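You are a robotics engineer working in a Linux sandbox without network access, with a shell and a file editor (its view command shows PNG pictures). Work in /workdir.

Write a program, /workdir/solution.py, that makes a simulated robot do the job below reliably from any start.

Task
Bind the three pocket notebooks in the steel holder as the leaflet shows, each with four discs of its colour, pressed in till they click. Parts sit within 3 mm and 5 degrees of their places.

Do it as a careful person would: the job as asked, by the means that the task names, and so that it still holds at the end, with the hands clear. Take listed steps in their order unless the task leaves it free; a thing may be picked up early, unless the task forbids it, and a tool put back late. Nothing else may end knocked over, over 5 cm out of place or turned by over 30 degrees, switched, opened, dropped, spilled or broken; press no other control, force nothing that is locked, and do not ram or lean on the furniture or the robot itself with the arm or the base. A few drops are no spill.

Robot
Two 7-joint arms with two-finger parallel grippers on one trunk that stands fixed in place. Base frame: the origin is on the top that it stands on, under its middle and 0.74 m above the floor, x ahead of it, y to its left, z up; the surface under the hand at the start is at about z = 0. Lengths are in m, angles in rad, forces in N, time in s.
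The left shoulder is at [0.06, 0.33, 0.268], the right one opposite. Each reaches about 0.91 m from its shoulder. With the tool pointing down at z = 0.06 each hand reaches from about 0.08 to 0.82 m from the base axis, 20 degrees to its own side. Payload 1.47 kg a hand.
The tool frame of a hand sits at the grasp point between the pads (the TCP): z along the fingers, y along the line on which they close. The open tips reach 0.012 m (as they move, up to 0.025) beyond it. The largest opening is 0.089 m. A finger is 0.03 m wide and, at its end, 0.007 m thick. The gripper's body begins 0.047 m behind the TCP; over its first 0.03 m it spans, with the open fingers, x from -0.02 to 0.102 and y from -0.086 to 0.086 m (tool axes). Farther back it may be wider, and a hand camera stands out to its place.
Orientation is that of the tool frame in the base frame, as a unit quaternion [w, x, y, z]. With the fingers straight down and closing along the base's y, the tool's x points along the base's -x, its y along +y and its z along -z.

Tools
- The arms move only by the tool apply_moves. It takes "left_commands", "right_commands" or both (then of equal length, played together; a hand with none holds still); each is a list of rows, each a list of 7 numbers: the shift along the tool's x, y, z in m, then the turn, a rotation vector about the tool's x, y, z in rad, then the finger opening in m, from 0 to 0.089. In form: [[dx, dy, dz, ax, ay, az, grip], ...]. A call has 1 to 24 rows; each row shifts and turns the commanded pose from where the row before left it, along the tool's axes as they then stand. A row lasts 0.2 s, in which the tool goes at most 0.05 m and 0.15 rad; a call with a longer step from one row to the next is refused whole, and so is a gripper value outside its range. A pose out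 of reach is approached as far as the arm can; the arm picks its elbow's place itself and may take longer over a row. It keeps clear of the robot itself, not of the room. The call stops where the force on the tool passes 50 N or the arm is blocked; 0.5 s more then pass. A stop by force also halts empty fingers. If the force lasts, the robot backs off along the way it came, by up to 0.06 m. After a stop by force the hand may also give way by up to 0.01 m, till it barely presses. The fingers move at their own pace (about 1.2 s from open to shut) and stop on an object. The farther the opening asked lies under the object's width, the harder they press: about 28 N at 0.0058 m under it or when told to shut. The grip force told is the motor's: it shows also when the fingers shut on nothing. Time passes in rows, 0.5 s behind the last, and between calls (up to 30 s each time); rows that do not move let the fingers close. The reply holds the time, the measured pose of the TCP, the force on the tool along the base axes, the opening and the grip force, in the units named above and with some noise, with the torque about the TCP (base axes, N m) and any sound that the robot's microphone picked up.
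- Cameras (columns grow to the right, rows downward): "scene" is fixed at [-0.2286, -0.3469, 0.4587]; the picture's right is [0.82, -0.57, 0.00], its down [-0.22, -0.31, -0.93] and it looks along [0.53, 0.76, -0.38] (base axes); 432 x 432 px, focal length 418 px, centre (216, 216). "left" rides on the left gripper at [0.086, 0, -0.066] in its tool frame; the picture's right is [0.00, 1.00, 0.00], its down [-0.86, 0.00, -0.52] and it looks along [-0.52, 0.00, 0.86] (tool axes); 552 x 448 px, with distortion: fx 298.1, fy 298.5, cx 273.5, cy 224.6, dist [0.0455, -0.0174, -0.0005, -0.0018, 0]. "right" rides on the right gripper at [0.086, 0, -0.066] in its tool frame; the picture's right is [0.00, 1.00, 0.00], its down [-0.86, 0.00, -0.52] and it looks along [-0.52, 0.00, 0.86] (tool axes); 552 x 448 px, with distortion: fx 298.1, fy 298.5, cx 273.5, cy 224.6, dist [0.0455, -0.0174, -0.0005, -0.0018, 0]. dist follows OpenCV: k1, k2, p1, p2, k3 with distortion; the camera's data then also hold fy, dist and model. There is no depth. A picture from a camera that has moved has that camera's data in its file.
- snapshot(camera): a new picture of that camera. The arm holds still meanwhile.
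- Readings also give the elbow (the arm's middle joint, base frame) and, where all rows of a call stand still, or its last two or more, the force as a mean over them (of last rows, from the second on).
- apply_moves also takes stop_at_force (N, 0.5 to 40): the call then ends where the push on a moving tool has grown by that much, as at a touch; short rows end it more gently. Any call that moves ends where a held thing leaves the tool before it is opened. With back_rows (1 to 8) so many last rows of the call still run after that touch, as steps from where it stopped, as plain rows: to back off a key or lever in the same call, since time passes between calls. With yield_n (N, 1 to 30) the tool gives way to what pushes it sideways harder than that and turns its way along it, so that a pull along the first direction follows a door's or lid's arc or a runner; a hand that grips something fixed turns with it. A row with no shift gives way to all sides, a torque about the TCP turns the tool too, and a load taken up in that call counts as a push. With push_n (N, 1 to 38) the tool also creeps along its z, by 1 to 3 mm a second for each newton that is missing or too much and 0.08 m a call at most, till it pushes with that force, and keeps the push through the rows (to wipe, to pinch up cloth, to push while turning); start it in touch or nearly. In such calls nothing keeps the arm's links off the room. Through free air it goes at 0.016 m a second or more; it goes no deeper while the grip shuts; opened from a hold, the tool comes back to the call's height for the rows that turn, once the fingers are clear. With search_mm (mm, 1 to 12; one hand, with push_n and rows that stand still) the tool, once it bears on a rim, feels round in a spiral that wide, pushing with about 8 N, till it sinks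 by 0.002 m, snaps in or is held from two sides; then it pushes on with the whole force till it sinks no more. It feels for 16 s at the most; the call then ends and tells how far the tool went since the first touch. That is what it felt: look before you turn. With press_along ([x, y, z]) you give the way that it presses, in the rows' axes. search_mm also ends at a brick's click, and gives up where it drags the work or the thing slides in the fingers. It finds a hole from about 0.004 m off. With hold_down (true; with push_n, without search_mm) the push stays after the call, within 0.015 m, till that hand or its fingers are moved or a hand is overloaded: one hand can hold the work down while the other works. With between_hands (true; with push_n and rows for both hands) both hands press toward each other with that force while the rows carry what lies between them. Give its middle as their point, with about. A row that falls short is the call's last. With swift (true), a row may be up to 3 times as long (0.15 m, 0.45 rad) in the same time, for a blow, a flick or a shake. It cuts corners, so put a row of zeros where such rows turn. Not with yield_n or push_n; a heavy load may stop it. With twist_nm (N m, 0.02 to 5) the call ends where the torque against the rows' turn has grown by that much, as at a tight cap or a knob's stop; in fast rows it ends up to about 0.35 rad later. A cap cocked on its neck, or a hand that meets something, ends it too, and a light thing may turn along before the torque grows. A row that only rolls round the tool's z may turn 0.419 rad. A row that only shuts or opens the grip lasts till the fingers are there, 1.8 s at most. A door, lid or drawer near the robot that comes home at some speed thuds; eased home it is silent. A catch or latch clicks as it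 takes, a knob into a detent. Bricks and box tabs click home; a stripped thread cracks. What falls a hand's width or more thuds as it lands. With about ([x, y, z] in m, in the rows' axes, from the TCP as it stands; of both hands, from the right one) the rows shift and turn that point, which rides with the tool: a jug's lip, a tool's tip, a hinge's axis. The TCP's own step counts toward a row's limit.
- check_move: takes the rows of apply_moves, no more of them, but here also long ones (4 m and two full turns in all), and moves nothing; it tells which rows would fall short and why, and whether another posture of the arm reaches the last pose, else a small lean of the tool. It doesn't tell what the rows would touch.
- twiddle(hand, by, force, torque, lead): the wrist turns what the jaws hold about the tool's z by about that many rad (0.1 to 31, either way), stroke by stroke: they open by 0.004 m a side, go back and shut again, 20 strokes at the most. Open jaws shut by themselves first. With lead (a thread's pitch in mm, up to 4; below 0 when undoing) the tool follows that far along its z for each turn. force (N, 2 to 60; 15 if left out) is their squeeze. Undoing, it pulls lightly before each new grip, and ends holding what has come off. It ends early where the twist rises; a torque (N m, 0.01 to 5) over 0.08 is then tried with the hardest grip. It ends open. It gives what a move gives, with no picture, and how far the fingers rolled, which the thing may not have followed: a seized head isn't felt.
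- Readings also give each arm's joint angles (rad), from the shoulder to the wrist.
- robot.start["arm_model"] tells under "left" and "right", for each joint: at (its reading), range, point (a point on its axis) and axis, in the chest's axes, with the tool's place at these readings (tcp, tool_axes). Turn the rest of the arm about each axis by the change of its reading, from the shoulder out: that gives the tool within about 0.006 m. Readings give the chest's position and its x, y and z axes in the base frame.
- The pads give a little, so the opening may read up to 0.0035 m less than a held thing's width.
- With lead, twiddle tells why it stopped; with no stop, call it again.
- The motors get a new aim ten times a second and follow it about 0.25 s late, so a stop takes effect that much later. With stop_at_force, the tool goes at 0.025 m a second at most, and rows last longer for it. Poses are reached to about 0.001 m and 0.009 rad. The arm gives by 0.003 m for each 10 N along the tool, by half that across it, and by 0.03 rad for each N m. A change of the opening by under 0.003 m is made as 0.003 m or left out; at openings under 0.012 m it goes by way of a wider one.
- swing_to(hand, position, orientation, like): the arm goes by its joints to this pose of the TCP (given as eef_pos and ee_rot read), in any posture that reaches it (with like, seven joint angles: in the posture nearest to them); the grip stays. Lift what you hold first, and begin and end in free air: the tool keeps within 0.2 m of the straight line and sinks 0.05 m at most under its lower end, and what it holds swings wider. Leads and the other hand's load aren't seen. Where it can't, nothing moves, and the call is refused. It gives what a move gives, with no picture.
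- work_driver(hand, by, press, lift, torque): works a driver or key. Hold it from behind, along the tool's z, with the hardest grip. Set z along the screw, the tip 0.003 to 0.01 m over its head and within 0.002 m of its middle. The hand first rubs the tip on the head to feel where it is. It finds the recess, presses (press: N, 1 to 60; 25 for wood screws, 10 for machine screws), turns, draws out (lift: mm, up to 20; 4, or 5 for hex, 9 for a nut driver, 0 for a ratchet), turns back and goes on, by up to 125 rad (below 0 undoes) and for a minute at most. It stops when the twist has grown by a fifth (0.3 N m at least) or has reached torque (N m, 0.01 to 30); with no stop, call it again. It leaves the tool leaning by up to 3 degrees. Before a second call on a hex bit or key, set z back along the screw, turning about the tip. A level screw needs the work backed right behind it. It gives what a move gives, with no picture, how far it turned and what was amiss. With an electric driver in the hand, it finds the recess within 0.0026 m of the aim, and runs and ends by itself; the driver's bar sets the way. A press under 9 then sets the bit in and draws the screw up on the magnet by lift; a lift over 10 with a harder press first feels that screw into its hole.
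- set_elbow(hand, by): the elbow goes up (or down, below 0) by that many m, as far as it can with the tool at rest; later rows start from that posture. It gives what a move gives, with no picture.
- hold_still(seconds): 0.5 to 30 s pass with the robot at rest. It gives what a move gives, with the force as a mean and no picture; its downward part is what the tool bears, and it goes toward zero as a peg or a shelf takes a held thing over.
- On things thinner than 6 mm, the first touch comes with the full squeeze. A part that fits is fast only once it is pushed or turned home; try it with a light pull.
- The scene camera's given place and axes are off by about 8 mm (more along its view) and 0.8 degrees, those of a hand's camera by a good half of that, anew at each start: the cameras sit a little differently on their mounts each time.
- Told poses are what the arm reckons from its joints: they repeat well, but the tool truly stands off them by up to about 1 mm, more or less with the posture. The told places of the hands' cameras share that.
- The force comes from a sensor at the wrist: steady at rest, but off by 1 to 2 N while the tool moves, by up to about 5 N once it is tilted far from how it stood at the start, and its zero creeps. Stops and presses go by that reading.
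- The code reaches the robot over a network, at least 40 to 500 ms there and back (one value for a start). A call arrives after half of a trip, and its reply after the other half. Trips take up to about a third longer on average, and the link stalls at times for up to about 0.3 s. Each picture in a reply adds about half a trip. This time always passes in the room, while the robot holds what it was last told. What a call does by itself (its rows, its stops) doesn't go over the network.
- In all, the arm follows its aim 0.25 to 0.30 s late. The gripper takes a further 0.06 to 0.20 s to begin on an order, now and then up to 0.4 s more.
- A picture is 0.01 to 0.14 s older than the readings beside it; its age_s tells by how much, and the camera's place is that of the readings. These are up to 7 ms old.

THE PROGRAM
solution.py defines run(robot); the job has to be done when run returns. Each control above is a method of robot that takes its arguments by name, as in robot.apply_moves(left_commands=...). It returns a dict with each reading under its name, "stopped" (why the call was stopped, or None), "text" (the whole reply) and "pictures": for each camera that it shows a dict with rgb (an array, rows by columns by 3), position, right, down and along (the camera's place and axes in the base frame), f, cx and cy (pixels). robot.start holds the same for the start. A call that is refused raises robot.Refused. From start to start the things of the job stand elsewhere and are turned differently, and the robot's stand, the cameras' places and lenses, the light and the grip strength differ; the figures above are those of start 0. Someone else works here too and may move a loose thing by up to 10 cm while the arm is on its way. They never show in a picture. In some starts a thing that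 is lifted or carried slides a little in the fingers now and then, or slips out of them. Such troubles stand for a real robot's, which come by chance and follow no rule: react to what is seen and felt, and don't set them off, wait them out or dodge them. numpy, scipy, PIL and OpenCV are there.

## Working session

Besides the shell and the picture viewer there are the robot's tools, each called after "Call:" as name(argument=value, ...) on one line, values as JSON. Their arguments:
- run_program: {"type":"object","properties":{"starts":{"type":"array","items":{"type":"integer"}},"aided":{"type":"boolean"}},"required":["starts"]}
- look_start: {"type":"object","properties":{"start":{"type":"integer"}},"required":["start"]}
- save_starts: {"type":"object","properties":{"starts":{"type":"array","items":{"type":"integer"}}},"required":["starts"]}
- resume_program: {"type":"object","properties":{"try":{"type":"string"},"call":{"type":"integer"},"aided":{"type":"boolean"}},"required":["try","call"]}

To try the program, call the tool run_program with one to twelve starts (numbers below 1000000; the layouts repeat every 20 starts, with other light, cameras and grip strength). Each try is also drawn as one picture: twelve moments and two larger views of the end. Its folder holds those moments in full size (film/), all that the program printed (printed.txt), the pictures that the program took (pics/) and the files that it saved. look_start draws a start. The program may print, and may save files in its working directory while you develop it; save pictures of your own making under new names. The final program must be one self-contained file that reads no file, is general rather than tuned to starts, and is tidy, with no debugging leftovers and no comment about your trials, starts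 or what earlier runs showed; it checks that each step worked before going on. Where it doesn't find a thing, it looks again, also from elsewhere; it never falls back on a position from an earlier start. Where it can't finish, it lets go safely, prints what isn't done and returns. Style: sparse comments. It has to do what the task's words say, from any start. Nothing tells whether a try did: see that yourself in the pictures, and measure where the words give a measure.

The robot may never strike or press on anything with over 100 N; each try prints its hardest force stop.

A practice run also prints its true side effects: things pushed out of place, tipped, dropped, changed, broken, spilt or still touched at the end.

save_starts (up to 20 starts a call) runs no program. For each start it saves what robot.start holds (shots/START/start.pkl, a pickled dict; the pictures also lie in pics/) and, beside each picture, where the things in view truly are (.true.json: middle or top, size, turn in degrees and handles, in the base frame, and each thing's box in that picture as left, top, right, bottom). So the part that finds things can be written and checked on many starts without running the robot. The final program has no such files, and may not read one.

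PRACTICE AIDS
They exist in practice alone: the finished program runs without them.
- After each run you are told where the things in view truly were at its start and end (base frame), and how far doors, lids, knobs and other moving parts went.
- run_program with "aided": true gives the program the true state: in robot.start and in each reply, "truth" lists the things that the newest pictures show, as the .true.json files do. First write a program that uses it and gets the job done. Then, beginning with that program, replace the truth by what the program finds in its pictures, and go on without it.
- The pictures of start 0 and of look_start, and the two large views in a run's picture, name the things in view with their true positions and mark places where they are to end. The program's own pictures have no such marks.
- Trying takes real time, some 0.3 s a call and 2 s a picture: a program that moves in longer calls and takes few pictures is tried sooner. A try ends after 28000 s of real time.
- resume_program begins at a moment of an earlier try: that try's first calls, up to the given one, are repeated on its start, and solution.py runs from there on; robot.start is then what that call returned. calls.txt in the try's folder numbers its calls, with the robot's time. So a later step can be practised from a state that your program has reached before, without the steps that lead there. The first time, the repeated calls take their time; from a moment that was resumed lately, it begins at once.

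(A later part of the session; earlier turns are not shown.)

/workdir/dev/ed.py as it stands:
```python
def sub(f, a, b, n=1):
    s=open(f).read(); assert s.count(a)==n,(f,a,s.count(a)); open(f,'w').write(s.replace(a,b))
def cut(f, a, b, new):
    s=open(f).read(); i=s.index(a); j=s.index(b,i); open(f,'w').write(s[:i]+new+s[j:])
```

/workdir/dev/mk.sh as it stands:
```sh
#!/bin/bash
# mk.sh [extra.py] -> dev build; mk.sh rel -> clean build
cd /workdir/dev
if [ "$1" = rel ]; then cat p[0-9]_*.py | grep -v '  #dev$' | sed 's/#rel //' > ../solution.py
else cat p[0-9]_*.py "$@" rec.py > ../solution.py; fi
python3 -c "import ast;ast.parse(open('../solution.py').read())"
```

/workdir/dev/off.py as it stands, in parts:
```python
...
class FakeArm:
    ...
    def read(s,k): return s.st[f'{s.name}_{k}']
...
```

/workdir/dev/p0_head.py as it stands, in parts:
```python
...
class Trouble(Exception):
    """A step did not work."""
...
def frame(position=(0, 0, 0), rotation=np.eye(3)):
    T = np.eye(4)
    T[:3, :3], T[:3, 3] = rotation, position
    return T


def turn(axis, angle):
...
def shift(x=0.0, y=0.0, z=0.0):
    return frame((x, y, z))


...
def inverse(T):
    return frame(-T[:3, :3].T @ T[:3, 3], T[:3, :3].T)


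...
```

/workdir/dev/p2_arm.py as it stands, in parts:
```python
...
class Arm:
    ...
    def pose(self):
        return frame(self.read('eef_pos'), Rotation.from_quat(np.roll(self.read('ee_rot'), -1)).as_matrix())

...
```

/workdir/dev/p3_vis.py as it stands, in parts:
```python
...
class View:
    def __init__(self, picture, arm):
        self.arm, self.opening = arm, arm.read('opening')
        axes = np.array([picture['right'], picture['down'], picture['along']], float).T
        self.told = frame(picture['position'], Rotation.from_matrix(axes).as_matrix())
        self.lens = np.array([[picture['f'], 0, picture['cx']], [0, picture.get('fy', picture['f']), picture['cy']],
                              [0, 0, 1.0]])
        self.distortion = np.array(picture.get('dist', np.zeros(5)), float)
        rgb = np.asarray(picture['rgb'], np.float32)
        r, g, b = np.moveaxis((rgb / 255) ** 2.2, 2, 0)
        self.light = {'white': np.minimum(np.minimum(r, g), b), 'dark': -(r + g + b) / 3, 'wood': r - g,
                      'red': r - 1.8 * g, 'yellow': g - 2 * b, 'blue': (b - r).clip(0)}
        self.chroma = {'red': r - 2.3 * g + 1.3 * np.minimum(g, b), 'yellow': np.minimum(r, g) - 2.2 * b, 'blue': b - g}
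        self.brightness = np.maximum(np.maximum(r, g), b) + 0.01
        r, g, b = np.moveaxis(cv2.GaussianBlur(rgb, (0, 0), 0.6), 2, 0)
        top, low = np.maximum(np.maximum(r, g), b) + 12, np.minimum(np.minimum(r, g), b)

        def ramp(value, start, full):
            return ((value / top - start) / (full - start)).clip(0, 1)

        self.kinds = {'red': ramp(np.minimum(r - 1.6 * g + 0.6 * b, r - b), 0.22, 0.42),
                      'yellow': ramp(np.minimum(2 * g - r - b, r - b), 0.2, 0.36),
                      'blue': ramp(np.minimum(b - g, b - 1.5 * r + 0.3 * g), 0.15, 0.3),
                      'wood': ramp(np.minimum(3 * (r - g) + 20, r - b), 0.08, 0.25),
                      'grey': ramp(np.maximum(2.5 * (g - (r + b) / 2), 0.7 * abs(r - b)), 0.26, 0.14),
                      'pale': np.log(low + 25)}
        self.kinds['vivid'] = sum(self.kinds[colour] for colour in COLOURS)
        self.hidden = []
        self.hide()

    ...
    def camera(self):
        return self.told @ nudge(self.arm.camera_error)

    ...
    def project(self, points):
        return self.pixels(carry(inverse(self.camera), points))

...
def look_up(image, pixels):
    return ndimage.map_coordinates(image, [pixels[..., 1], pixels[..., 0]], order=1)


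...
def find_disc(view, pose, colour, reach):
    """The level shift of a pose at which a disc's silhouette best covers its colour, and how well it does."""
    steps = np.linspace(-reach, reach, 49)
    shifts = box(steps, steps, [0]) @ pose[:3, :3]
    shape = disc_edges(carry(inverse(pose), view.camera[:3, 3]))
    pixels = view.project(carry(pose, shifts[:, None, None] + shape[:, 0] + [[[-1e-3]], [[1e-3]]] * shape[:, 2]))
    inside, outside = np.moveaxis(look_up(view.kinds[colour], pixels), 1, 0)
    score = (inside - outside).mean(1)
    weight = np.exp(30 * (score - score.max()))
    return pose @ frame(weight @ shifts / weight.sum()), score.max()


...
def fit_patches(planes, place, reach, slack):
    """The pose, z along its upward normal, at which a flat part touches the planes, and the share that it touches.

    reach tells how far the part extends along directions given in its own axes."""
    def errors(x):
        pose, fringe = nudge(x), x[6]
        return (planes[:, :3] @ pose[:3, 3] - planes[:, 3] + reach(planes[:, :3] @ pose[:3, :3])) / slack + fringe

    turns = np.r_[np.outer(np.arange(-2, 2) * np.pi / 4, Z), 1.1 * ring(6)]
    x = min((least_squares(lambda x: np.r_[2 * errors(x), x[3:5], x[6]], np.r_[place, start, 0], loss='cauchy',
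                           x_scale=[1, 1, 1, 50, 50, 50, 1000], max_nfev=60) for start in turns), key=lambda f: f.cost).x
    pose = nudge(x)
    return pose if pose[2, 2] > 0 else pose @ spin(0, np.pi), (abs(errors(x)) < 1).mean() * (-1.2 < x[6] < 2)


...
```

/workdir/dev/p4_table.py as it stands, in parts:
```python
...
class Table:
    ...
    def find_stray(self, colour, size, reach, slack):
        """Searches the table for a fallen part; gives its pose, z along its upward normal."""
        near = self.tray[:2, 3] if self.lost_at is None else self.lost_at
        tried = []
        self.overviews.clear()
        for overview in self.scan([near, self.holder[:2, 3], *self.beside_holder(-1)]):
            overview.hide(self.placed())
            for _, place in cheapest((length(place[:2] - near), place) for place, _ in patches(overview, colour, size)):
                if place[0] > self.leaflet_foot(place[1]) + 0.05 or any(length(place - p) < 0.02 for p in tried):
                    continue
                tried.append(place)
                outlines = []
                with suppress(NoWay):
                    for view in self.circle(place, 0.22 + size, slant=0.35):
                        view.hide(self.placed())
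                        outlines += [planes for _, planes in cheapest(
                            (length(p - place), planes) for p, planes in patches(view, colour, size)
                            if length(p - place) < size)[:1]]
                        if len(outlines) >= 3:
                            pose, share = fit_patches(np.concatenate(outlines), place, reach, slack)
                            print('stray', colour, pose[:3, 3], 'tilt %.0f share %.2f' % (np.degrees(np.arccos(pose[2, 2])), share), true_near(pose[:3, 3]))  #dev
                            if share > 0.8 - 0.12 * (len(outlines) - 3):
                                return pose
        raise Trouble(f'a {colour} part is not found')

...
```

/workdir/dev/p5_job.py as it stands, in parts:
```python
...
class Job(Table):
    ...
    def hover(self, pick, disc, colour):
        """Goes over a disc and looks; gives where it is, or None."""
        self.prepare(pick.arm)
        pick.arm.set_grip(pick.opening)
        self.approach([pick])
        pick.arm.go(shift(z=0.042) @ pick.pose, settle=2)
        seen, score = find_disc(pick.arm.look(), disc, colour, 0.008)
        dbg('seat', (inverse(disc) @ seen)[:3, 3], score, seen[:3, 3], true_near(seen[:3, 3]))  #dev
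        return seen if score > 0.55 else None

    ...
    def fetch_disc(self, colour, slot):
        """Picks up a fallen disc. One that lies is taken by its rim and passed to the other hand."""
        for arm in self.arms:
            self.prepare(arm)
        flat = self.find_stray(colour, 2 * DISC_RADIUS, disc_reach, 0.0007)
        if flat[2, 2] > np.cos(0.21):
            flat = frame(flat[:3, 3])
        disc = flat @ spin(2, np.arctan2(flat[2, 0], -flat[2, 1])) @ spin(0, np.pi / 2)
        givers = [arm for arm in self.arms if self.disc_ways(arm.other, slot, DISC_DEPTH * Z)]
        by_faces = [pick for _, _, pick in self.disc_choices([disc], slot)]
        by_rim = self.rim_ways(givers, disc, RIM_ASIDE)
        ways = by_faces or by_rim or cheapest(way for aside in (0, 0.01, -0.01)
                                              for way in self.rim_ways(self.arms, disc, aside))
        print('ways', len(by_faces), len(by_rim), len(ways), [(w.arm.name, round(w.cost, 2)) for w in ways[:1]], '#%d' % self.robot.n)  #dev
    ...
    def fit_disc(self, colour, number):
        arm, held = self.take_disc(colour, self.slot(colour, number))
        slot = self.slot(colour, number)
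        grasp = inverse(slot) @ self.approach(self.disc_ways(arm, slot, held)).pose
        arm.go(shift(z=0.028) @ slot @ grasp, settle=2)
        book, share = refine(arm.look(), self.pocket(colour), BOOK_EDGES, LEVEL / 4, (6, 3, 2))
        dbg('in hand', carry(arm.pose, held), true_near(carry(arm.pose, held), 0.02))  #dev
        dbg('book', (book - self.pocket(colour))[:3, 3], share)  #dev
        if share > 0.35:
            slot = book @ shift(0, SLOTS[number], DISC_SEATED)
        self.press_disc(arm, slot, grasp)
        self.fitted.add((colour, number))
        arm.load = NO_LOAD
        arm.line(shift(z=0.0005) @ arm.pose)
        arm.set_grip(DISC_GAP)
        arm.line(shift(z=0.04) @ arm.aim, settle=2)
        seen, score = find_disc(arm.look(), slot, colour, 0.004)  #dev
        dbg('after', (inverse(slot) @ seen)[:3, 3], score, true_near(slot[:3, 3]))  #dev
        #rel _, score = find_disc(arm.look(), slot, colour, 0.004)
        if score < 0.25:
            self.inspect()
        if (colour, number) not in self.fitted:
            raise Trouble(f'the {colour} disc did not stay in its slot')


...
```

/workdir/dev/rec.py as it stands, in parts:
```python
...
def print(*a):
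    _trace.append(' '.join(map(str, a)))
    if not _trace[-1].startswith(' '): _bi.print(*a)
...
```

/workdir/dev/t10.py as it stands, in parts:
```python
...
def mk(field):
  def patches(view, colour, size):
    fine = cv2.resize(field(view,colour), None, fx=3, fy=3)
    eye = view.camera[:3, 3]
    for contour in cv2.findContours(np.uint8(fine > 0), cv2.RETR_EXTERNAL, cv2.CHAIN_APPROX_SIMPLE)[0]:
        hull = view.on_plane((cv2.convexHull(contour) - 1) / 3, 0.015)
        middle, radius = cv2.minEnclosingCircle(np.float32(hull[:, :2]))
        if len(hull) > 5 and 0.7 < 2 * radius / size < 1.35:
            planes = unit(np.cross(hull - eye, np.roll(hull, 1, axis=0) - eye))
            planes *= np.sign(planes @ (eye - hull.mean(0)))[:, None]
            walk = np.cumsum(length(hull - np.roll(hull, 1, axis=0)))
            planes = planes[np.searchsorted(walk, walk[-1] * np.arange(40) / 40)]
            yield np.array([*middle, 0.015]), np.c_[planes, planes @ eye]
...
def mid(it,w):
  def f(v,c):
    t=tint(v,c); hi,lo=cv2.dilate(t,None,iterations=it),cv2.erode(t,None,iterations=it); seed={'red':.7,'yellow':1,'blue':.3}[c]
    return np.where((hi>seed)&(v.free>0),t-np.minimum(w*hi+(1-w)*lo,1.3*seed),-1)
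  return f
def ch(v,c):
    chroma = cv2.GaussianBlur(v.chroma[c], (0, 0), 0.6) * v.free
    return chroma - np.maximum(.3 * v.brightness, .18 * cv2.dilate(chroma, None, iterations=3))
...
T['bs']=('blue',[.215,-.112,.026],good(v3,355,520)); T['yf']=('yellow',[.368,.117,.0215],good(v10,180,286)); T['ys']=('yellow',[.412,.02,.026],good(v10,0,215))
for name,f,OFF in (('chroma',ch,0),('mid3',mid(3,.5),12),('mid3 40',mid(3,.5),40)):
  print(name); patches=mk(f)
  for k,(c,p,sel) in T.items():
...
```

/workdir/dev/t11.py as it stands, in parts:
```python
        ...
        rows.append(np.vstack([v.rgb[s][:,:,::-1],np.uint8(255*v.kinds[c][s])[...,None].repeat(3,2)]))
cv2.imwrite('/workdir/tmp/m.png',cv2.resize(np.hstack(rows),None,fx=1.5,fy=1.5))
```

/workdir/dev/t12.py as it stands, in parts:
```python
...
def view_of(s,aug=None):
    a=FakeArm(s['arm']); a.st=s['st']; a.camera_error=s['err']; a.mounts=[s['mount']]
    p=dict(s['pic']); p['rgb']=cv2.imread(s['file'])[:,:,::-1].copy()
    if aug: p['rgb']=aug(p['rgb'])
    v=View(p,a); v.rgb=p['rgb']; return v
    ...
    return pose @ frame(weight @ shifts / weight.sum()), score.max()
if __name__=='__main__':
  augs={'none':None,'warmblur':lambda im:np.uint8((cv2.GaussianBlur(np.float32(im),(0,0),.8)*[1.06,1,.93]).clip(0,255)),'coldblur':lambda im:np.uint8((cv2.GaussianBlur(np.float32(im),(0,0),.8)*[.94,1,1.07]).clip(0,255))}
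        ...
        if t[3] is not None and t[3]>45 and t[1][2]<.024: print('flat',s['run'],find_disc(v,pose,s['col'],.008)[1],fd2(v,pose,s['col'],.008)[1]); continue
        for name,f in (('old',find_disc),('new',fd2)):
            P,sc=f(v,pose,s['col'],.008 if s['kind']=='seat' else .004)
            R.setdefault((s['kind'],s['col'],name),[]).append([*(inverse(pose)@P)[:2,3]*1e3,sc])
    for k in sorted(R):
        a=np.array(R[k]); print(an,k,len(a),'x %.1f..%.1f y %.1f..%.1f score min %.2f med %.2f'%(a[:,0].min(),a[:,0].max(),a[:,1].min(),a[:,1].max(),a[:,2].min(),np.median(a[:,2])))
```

```bash
cd /workdir/dev; python3 - <<'EOF'
from ed import *
sub('p3_vis.py','''        self.chroma = {'red': r - 2.3 * g + 1.3 * np.minimum(g, b), 'yellow': np.minimum(r, g) - 2.2 * b, 'blue': b - g}
        self.brightness = np.maximum(np.maximum(r, g), b) + 0.01
''','')
sub('p3_vis.py','''        self.kinds['vivid'] =''','''        self.tints = {'red': 3.3 * (r - 1.6 * g + 0.6 * b) / (top + 25), 'blue': 2.7 * (b - np.maximum(r, g)) / (top + 25),
                      'yellow': 5 * np.minimum(2 * g - r - b, 0.6 * (r - b)) / (top + 25)}
        self.kinds['vivid'] =''')
sub('p3_vis.py','''look_up(view.kinds[colour], pixels), 1, 0)
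    score = (inside - outside).mean(1)''','''look_up(view.tints[colour], pixels), 1, 0)
    score = np.tanh(1.5 * (inside - outside)).mean(1)''')
cut('p3_vis.py','    chroma = cv2.Gauss','    eye = view.camera[:3, 3]\n    for contour','''    tint, least = view.tints[colour], {'red': 0.75, 'yellow': 1.0, 'blue': 0.33}[colour]
    high, low = cv2.dilate(tint, None, iterations=3), cv2.erode(tint, None, iterations=3)
    over = np.where(high * view.free > least, tint - np.minimum((high + low) / 2, 1.3 * least), -1)
    fine = cv2.resize(over, None, fx=3, fy=3)
''')
sub('p3_vis.py','(-1.2 < x[6] < 2)','(abs(x[6]) < 1.7)')
s=open('t10.py').read()
s=s.replace("(('chroma',ch,0),('mid3',mid(3,.5),12),('mid3 40',mid(3,.5),40))","(('lib',0,0),)").replace("; patches=mk(f)","")
open('t10.py','w').write(s)
s=open('t12.py').read()
s=s.replace(",('new',fd2))",",)")
open('t12.py','w').write(s)
EOF
python3 t10.py; python3 t12.py
```

```text
lib
  y1 20 z1 t1 s0.93 b0.9|z2 t2 s0.82 b0.8|z2 t3 s0.82 b0.8|z2 t3 s0.80 b0.8|z1 t3 s0.73 b0.9|z1 t0 s0.88 b0.8
  b1 6 z1 t3 s0.91 b0.3|z1 t2 s0.88 b0.2|z1 t1 s0.91 b0.1
  b2 17 z1 t2 s1.00 b0.3|z2 t1 s0.99 b0.2|z1 t1 s0.88 b0.2|z1 t1 s0.82 b0.2|z1 t2 s0.96 b0.2|z0 t2 s0.79 b0.3
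  r1 13 z0 t3 s0.84 b0.1|z0 t2 s0.74 b0.2|z1 t1 s0.85 b-0.0|z0 t3 s0.82 b0.0|z0 t1 s0.80 b0.0
  r2 17 z1 t2 s0.91 b0.2|z1 t3 s0.87 b0.3|z1 t3 s0.97 b0.3|z1 t3 s0.91 b0.3|z1 t1 s0.84 b0.2|z0 t2 s0.80 b0.2
  rs 9 z2 t89 s0.85 b-0.1|z2 t89 s0.86 b-0.1|z2 t89 s0.88 b-0.2|z3 t89 s0.71 b-0.2|z4 t87 s0.75 b-0.5|z4 t87 s0.76 b-0.4
  buf 8 z4 t20 s0.58 b-2.4|z7 t11 s0.72 b-3.0|z5 t35 s0.72 b-1.8|z4 t23 s0.66 b-2.5|z4 t23 s0.60 b-2.5
  bs 25 z1 t89 s0.78 b-0.3|z0 t90 s0.74 b-0.2|z-1 t90 s0.74 b-0.0|z3 t89 s0.78 b-0.6|z1 t90 s0.74 b-0.3|z0 t89 s0.86 b-0.2
  yf 9 z-1 t5 s0.96 b0.6|z1 t4 s0.97 b0.2|z1 t3 s0.97 b0.2|z1 t3 s0.97 b0.2|z1 t4 s0.96 b0.2|z1 t2 s0.97 b0.1
  ys 0 
flat 019_start10 0.4470489 0.4442199
flat 019_start10 0.40405202 0.39569384
none ('after', 'blue', 'old') 52 x -2.2..2.9 y -1.0..1.2 score min 0.47 med 0.58
none ('after', 'red', 'old') 56 x -1.7..3.2 y -1.6..2.1 score min 0.62 med 0.72
none ('after', 'yellow', 'old') 52 x -3.1..2.9 y -1.3..2.2 score min 0.51 med 0.77
none ('seat', 'blue', 'old') 54 x -1.3..1.6 y -1.3..0.9 score min 0.81 med 0.97
none ('seat', 'red', 'old') 59 x -1.0..2.0 y -1.3..1.4 score min 0.86 med 0.94
none ('seat', 'yellow', 'old') 54 x -1.4..1.9 y -1.0..2.1 score min 0.56 med 0.94
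flat 019_start10 0.45869547 0.45851356
flat 019_start10 0.42940673 0.4045009
warmblur ('seat', 'blue', 'old') 54 x -1.4..1.6 y -1.3..0.9 score min 0.84 med 0.97
warmblur ('seat', 'red', 'old') 59 x -1.0..2.1 y -1.3..1.4 score min 0.83 med 0.93
warmblur ('seat', 'yellow', 'old') 54 x -1.6..1.8 y -1.0..1.3 score min 0.64 med 0.92
flat 019_start10 0.43408114 0.4687418
flat 019_start10 0.44512454 0.45146406
coldblur ('seat', 'blue', 'old') 54 x -1.2..1.4 y -1.3..0.9 score min 0.79 med 0.95
coldblur ('seat', 'red', 'old') 59 x -1.0..2.1 y -1.3..1.4 score min 0.86 med 0.94
coldblur ('seat', 'yellow', 'old') 54 x -1.1..2.0 y -1.1..2.4 score min 0.47 med 0.89
```

```bash
cd /workdir/dev; cat > t13.py <<'EOF'
from t12 import *
R=[]
for s in S:
    if s['kind']=='seat' and s['col']=='yellow' and s['t'][1][2]>.025:
        v=view_of(s); t=s['t']; pose=frame(t[1],turn(2,np.radians(t[2]+90))); P,sc=find_disc(v,pose,'yellow',.008)
        u=v.project(pose[:3,3]).astype(int); w=np.s_[u[1]-45:u[1]+45,u[0]-25:u[0]+25]
        R.append((sc,s['run'],s['n'],(inverse(pose)@P)[:2,3],np.vstack([v.rgb[w][:,:,::-1],np.uint8(128*v.tints['yellow'][w].clip(0,1.99))[...,None].repeat(3,2)]),v.rgb[u[1]-16:u[1]+25:8,u[0]].tolist(),v.rgb[u[1],u[0]+20]))
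R.sort(key=lambda r:r[0])
for r in R[:7]: print(r[:4],r[5:])
cv2.imwrite('/workdir/tmp/m.png',cv2.resize(np.hstack([r[4] for r in R[:7]]),None,fx=3,fy=3))
EOF
python3 t13.py
```

```text
(np.float32(0.55648017), '013_start9', 229, array([0.0001, 0.0014])) ([[255, 255, 166], [255, 255, 233], [255, 255, 254], [255, 255, 232], [255, 255, 210], [255, 255, 147]], array([235, 182, 106], dtype=uint8))
(np.float32(0.63564265), '013_start9', 185, array([0.0004, 0.0021])) ([[255, 255, 181], [255, 255, 236], [255, 255, 245], [255, 255, 206], [254, 255, 154], [249, 223, 72]], array([210, 158,  86], dtype=uint8))
(np.float32(0.6699204), '019_start19', 211, array([ 0.001 , -0.0004])) ([[255, 255, 192], [255, 255, 239], [254, 255, 235], [255, 255, 192], [255, 255, 126], [226, 183, 62]], array([219, 162,  87], dtype=uint8))
(np.float32(0.7321359), '019_start3', 203, array([ 0.001 , -0.0007])) ([[255, 247, 138], [252, 251, 197], [254, 252, 186], [255, 252, 138], [251, 229, 87], [163, 140, 55]], array([183, 138,  83], dtype=uint8))
(np.float32(0.75215214), '019_start19', 257, array([ 0.0004, -0.0002])) ([[242, 240, 153], [241, 241, 206], [242, 240, 217], [240, 239, 172], [242, 232, 110], [222, 189, 47]], array([218, 166,  98], dtype=uint8))
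(np.float32(0.7937805), '019_start3', 225, array([ 0.0006, -0.0005])) ([[239, 237, 150], [240, 237, 184], [239, 236, 180], [236, 229, 122], [235, 213, 77], [197, 160, 51]], array([199, 153,  96], dtype=uint8))
(np.float32(0.81269646), '019_start3', 182, array([ 0.0001, -0.0009])) ([[254, 248, 136], [250, 247, 178], [255, 253, 176], [255, 250, 128], [255, 236, 92], [210, 168, 57]], array([204, 156,  96], dtype=uint8))
```

View /workdir/tmp/m.png

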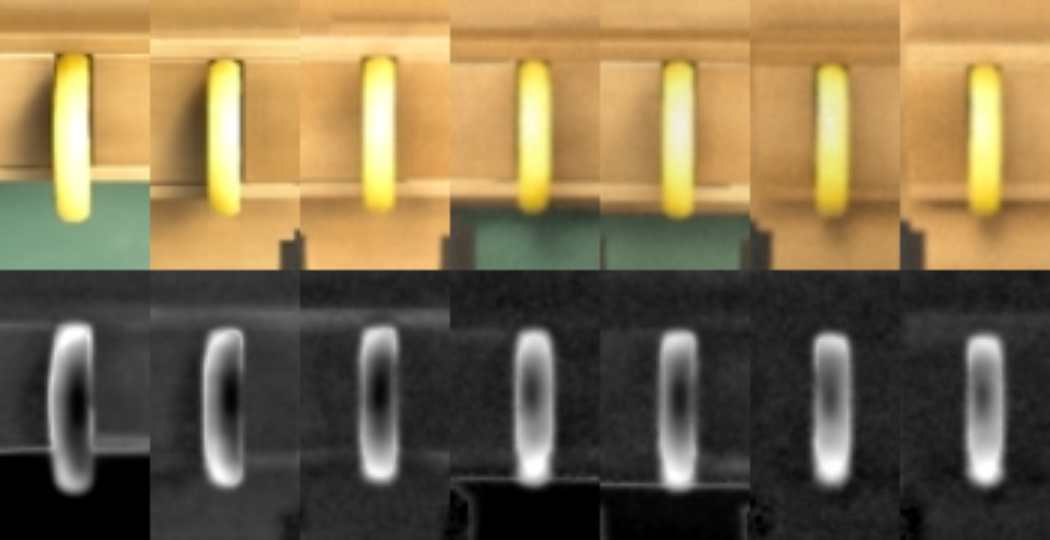

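```bash
cd /workdir/dev; python3 - <<'EOF'
from ed import *
sub('p3_vis.py','''    inside, outside = np.moveaxis(look_up(view.tints[colour], pixels), 1, 0)''','''    without_glints = cv2.morphologyEx(view.tints[colour], cv2.MORPH_CLOSE, None, iterations=4)
    inside, outside = np.moveaxis(look_up(without_glints, pixels), 1, 0)''')
s=open('t12.py').read()
s=s.replace("            R.setdefault","""            if s['kind']=='after': R.setdefault(('empty',s['col'],name),[]).append([0,0,min(f(v,pose@shift(y=d),s['col'],.004)[1] for d in (-.0254,.0254,.0508,-.0508) if abs((pose@shift(y=d))[1,3]-HY[s['run']])<.045)])
            R.setdefault""").replace("if __name__","HY={r:np.mean([f([s['t'][1][1] for s in S if s['run']==r and s['kind']=='after']) for f in (min,max)]) for r in {s['run'] for s in S if s['kind']=='after'}}\nif __name__")
s=s.replace("np.median(a[:,2])))","np.median(a[:,2])),np.sort(a[:,2]).round(2)[::4] if k[0]=='empty' else '')")
open('t12.py','w').write(s)
EOF
python3 t12.py
```

```text
flat 019_start10 0.40471175 0.4442199
flat 019_start10 0.4475183 0.39569384
none ('after', 'blue', 'old') 52 x -2.2..3.0 y -1.0..1.2 score min 0.46 med 0.57 
none ('after', 'red', 'old') 56 x -1.8..3.2 y -1.6..2.1 score min 0.59 med 0.70 
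none ('after', 'yellow', 'old') 52 x -3.1..3.1 y -1.3..2.1 score min 0.54 med 0.76 
none ('empty', 'blue', 'old') 52 x 0.0..0.0 y 0.0..0.0 score min -0.00 med 0.05 [-0.    0.    0.01  0.01  0.02  0.03  0.05  0.05  0.07  0.1   0.43  0.49  0.55]
none ('empty', 'red', 'old') 56 x 0.0..0.0 y 0.0..0.0 score min -0.04 med 0.04 [-0.04 -0.    0.01  0.02  0.02  0.02  0.03  0.05  0.12  0.13  0.14  0.61  0.62  0.65]
none ('empty', 'yellow', 'old') 52 x 0.0..0.0 y 0.0..0.0 score min 0.09 med 0.21 [0.09 0.12 0.14 0.15 0.16 0.17 0.18 0.26 0.3  0.3  0.52 0.62 0.64]
none ('seat', 'blue', 'old') 54 x -1.3..1.5 y -1.3..0.9 score min 0.83 med 0.97 
none ('seat', 'red', 'old') 59 x -1.0..2.0 y -1.3..1.4 score min 0.87 med 0.95 
none ('seat', 'yellow', 'old') 54 x -1.4..1.9 y -1.0..1.4 score min 0.66 med 0.94 
flat 019_start10 0.42526522 0.45851356
flat 019_start10 0.42463112 0.4045009
warmblur ('seat', 'blue', 'old') 54 x -1.4..1.6 y -1.3..0.9 score min 0.85 med 0.96 
warmblur ('seat', 'red', 'old') 59 x -1.0..2.1 y -1.3..1.4 score min 0.85 med 0.93 
warmblur ('seat', 'yellow', 'old') 54 x -1.6..1.9 y -1.0..1.4 score min 0.71 med 0.92 
flat 019_start10 0.39505824 0.4687418
flat 019_start10 0.4586397 0.45146406
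coldblur ('seat', 'blue', 'old') 54 x -1.2..1.4 y -1.3..0.9 score min 0.80 med 0.95 
coldblur ('seat', 'red', 'old') 59 x -1.0..2.1 y -1.3..1.4 score min 0.87 med 0.94 
coldblur ('seat', 'yellow', 'old') 54 x -1.1..2.0 y -1.1..2.0 score min 0.53 med 0.90 
```

```bash
cd /workdir/dev; python3 - <<'EOF'
from ed import *
sub('p5_job.py','score > 0.55 else None','score > 0.48 else None')
sub('p5_job.py','if score < 0.25:','if score < 0.38:')
sub('p4_table.py',"        raise Trouble(f'a {colour} part is not found')","        self.vacant.clear()\n        raise Trouble(f'a {colour} part is not found')")
sub('p4_table.py','0.8 - 0.12 * (len(outlines) - 3)','(0.75 if len(outlines) == 3 else 0.62)')
sub('p5_job.py','np.cos(0.21)','np.cos(0.16)')
EOF
./mk.sh
```

```text
(no output)
```

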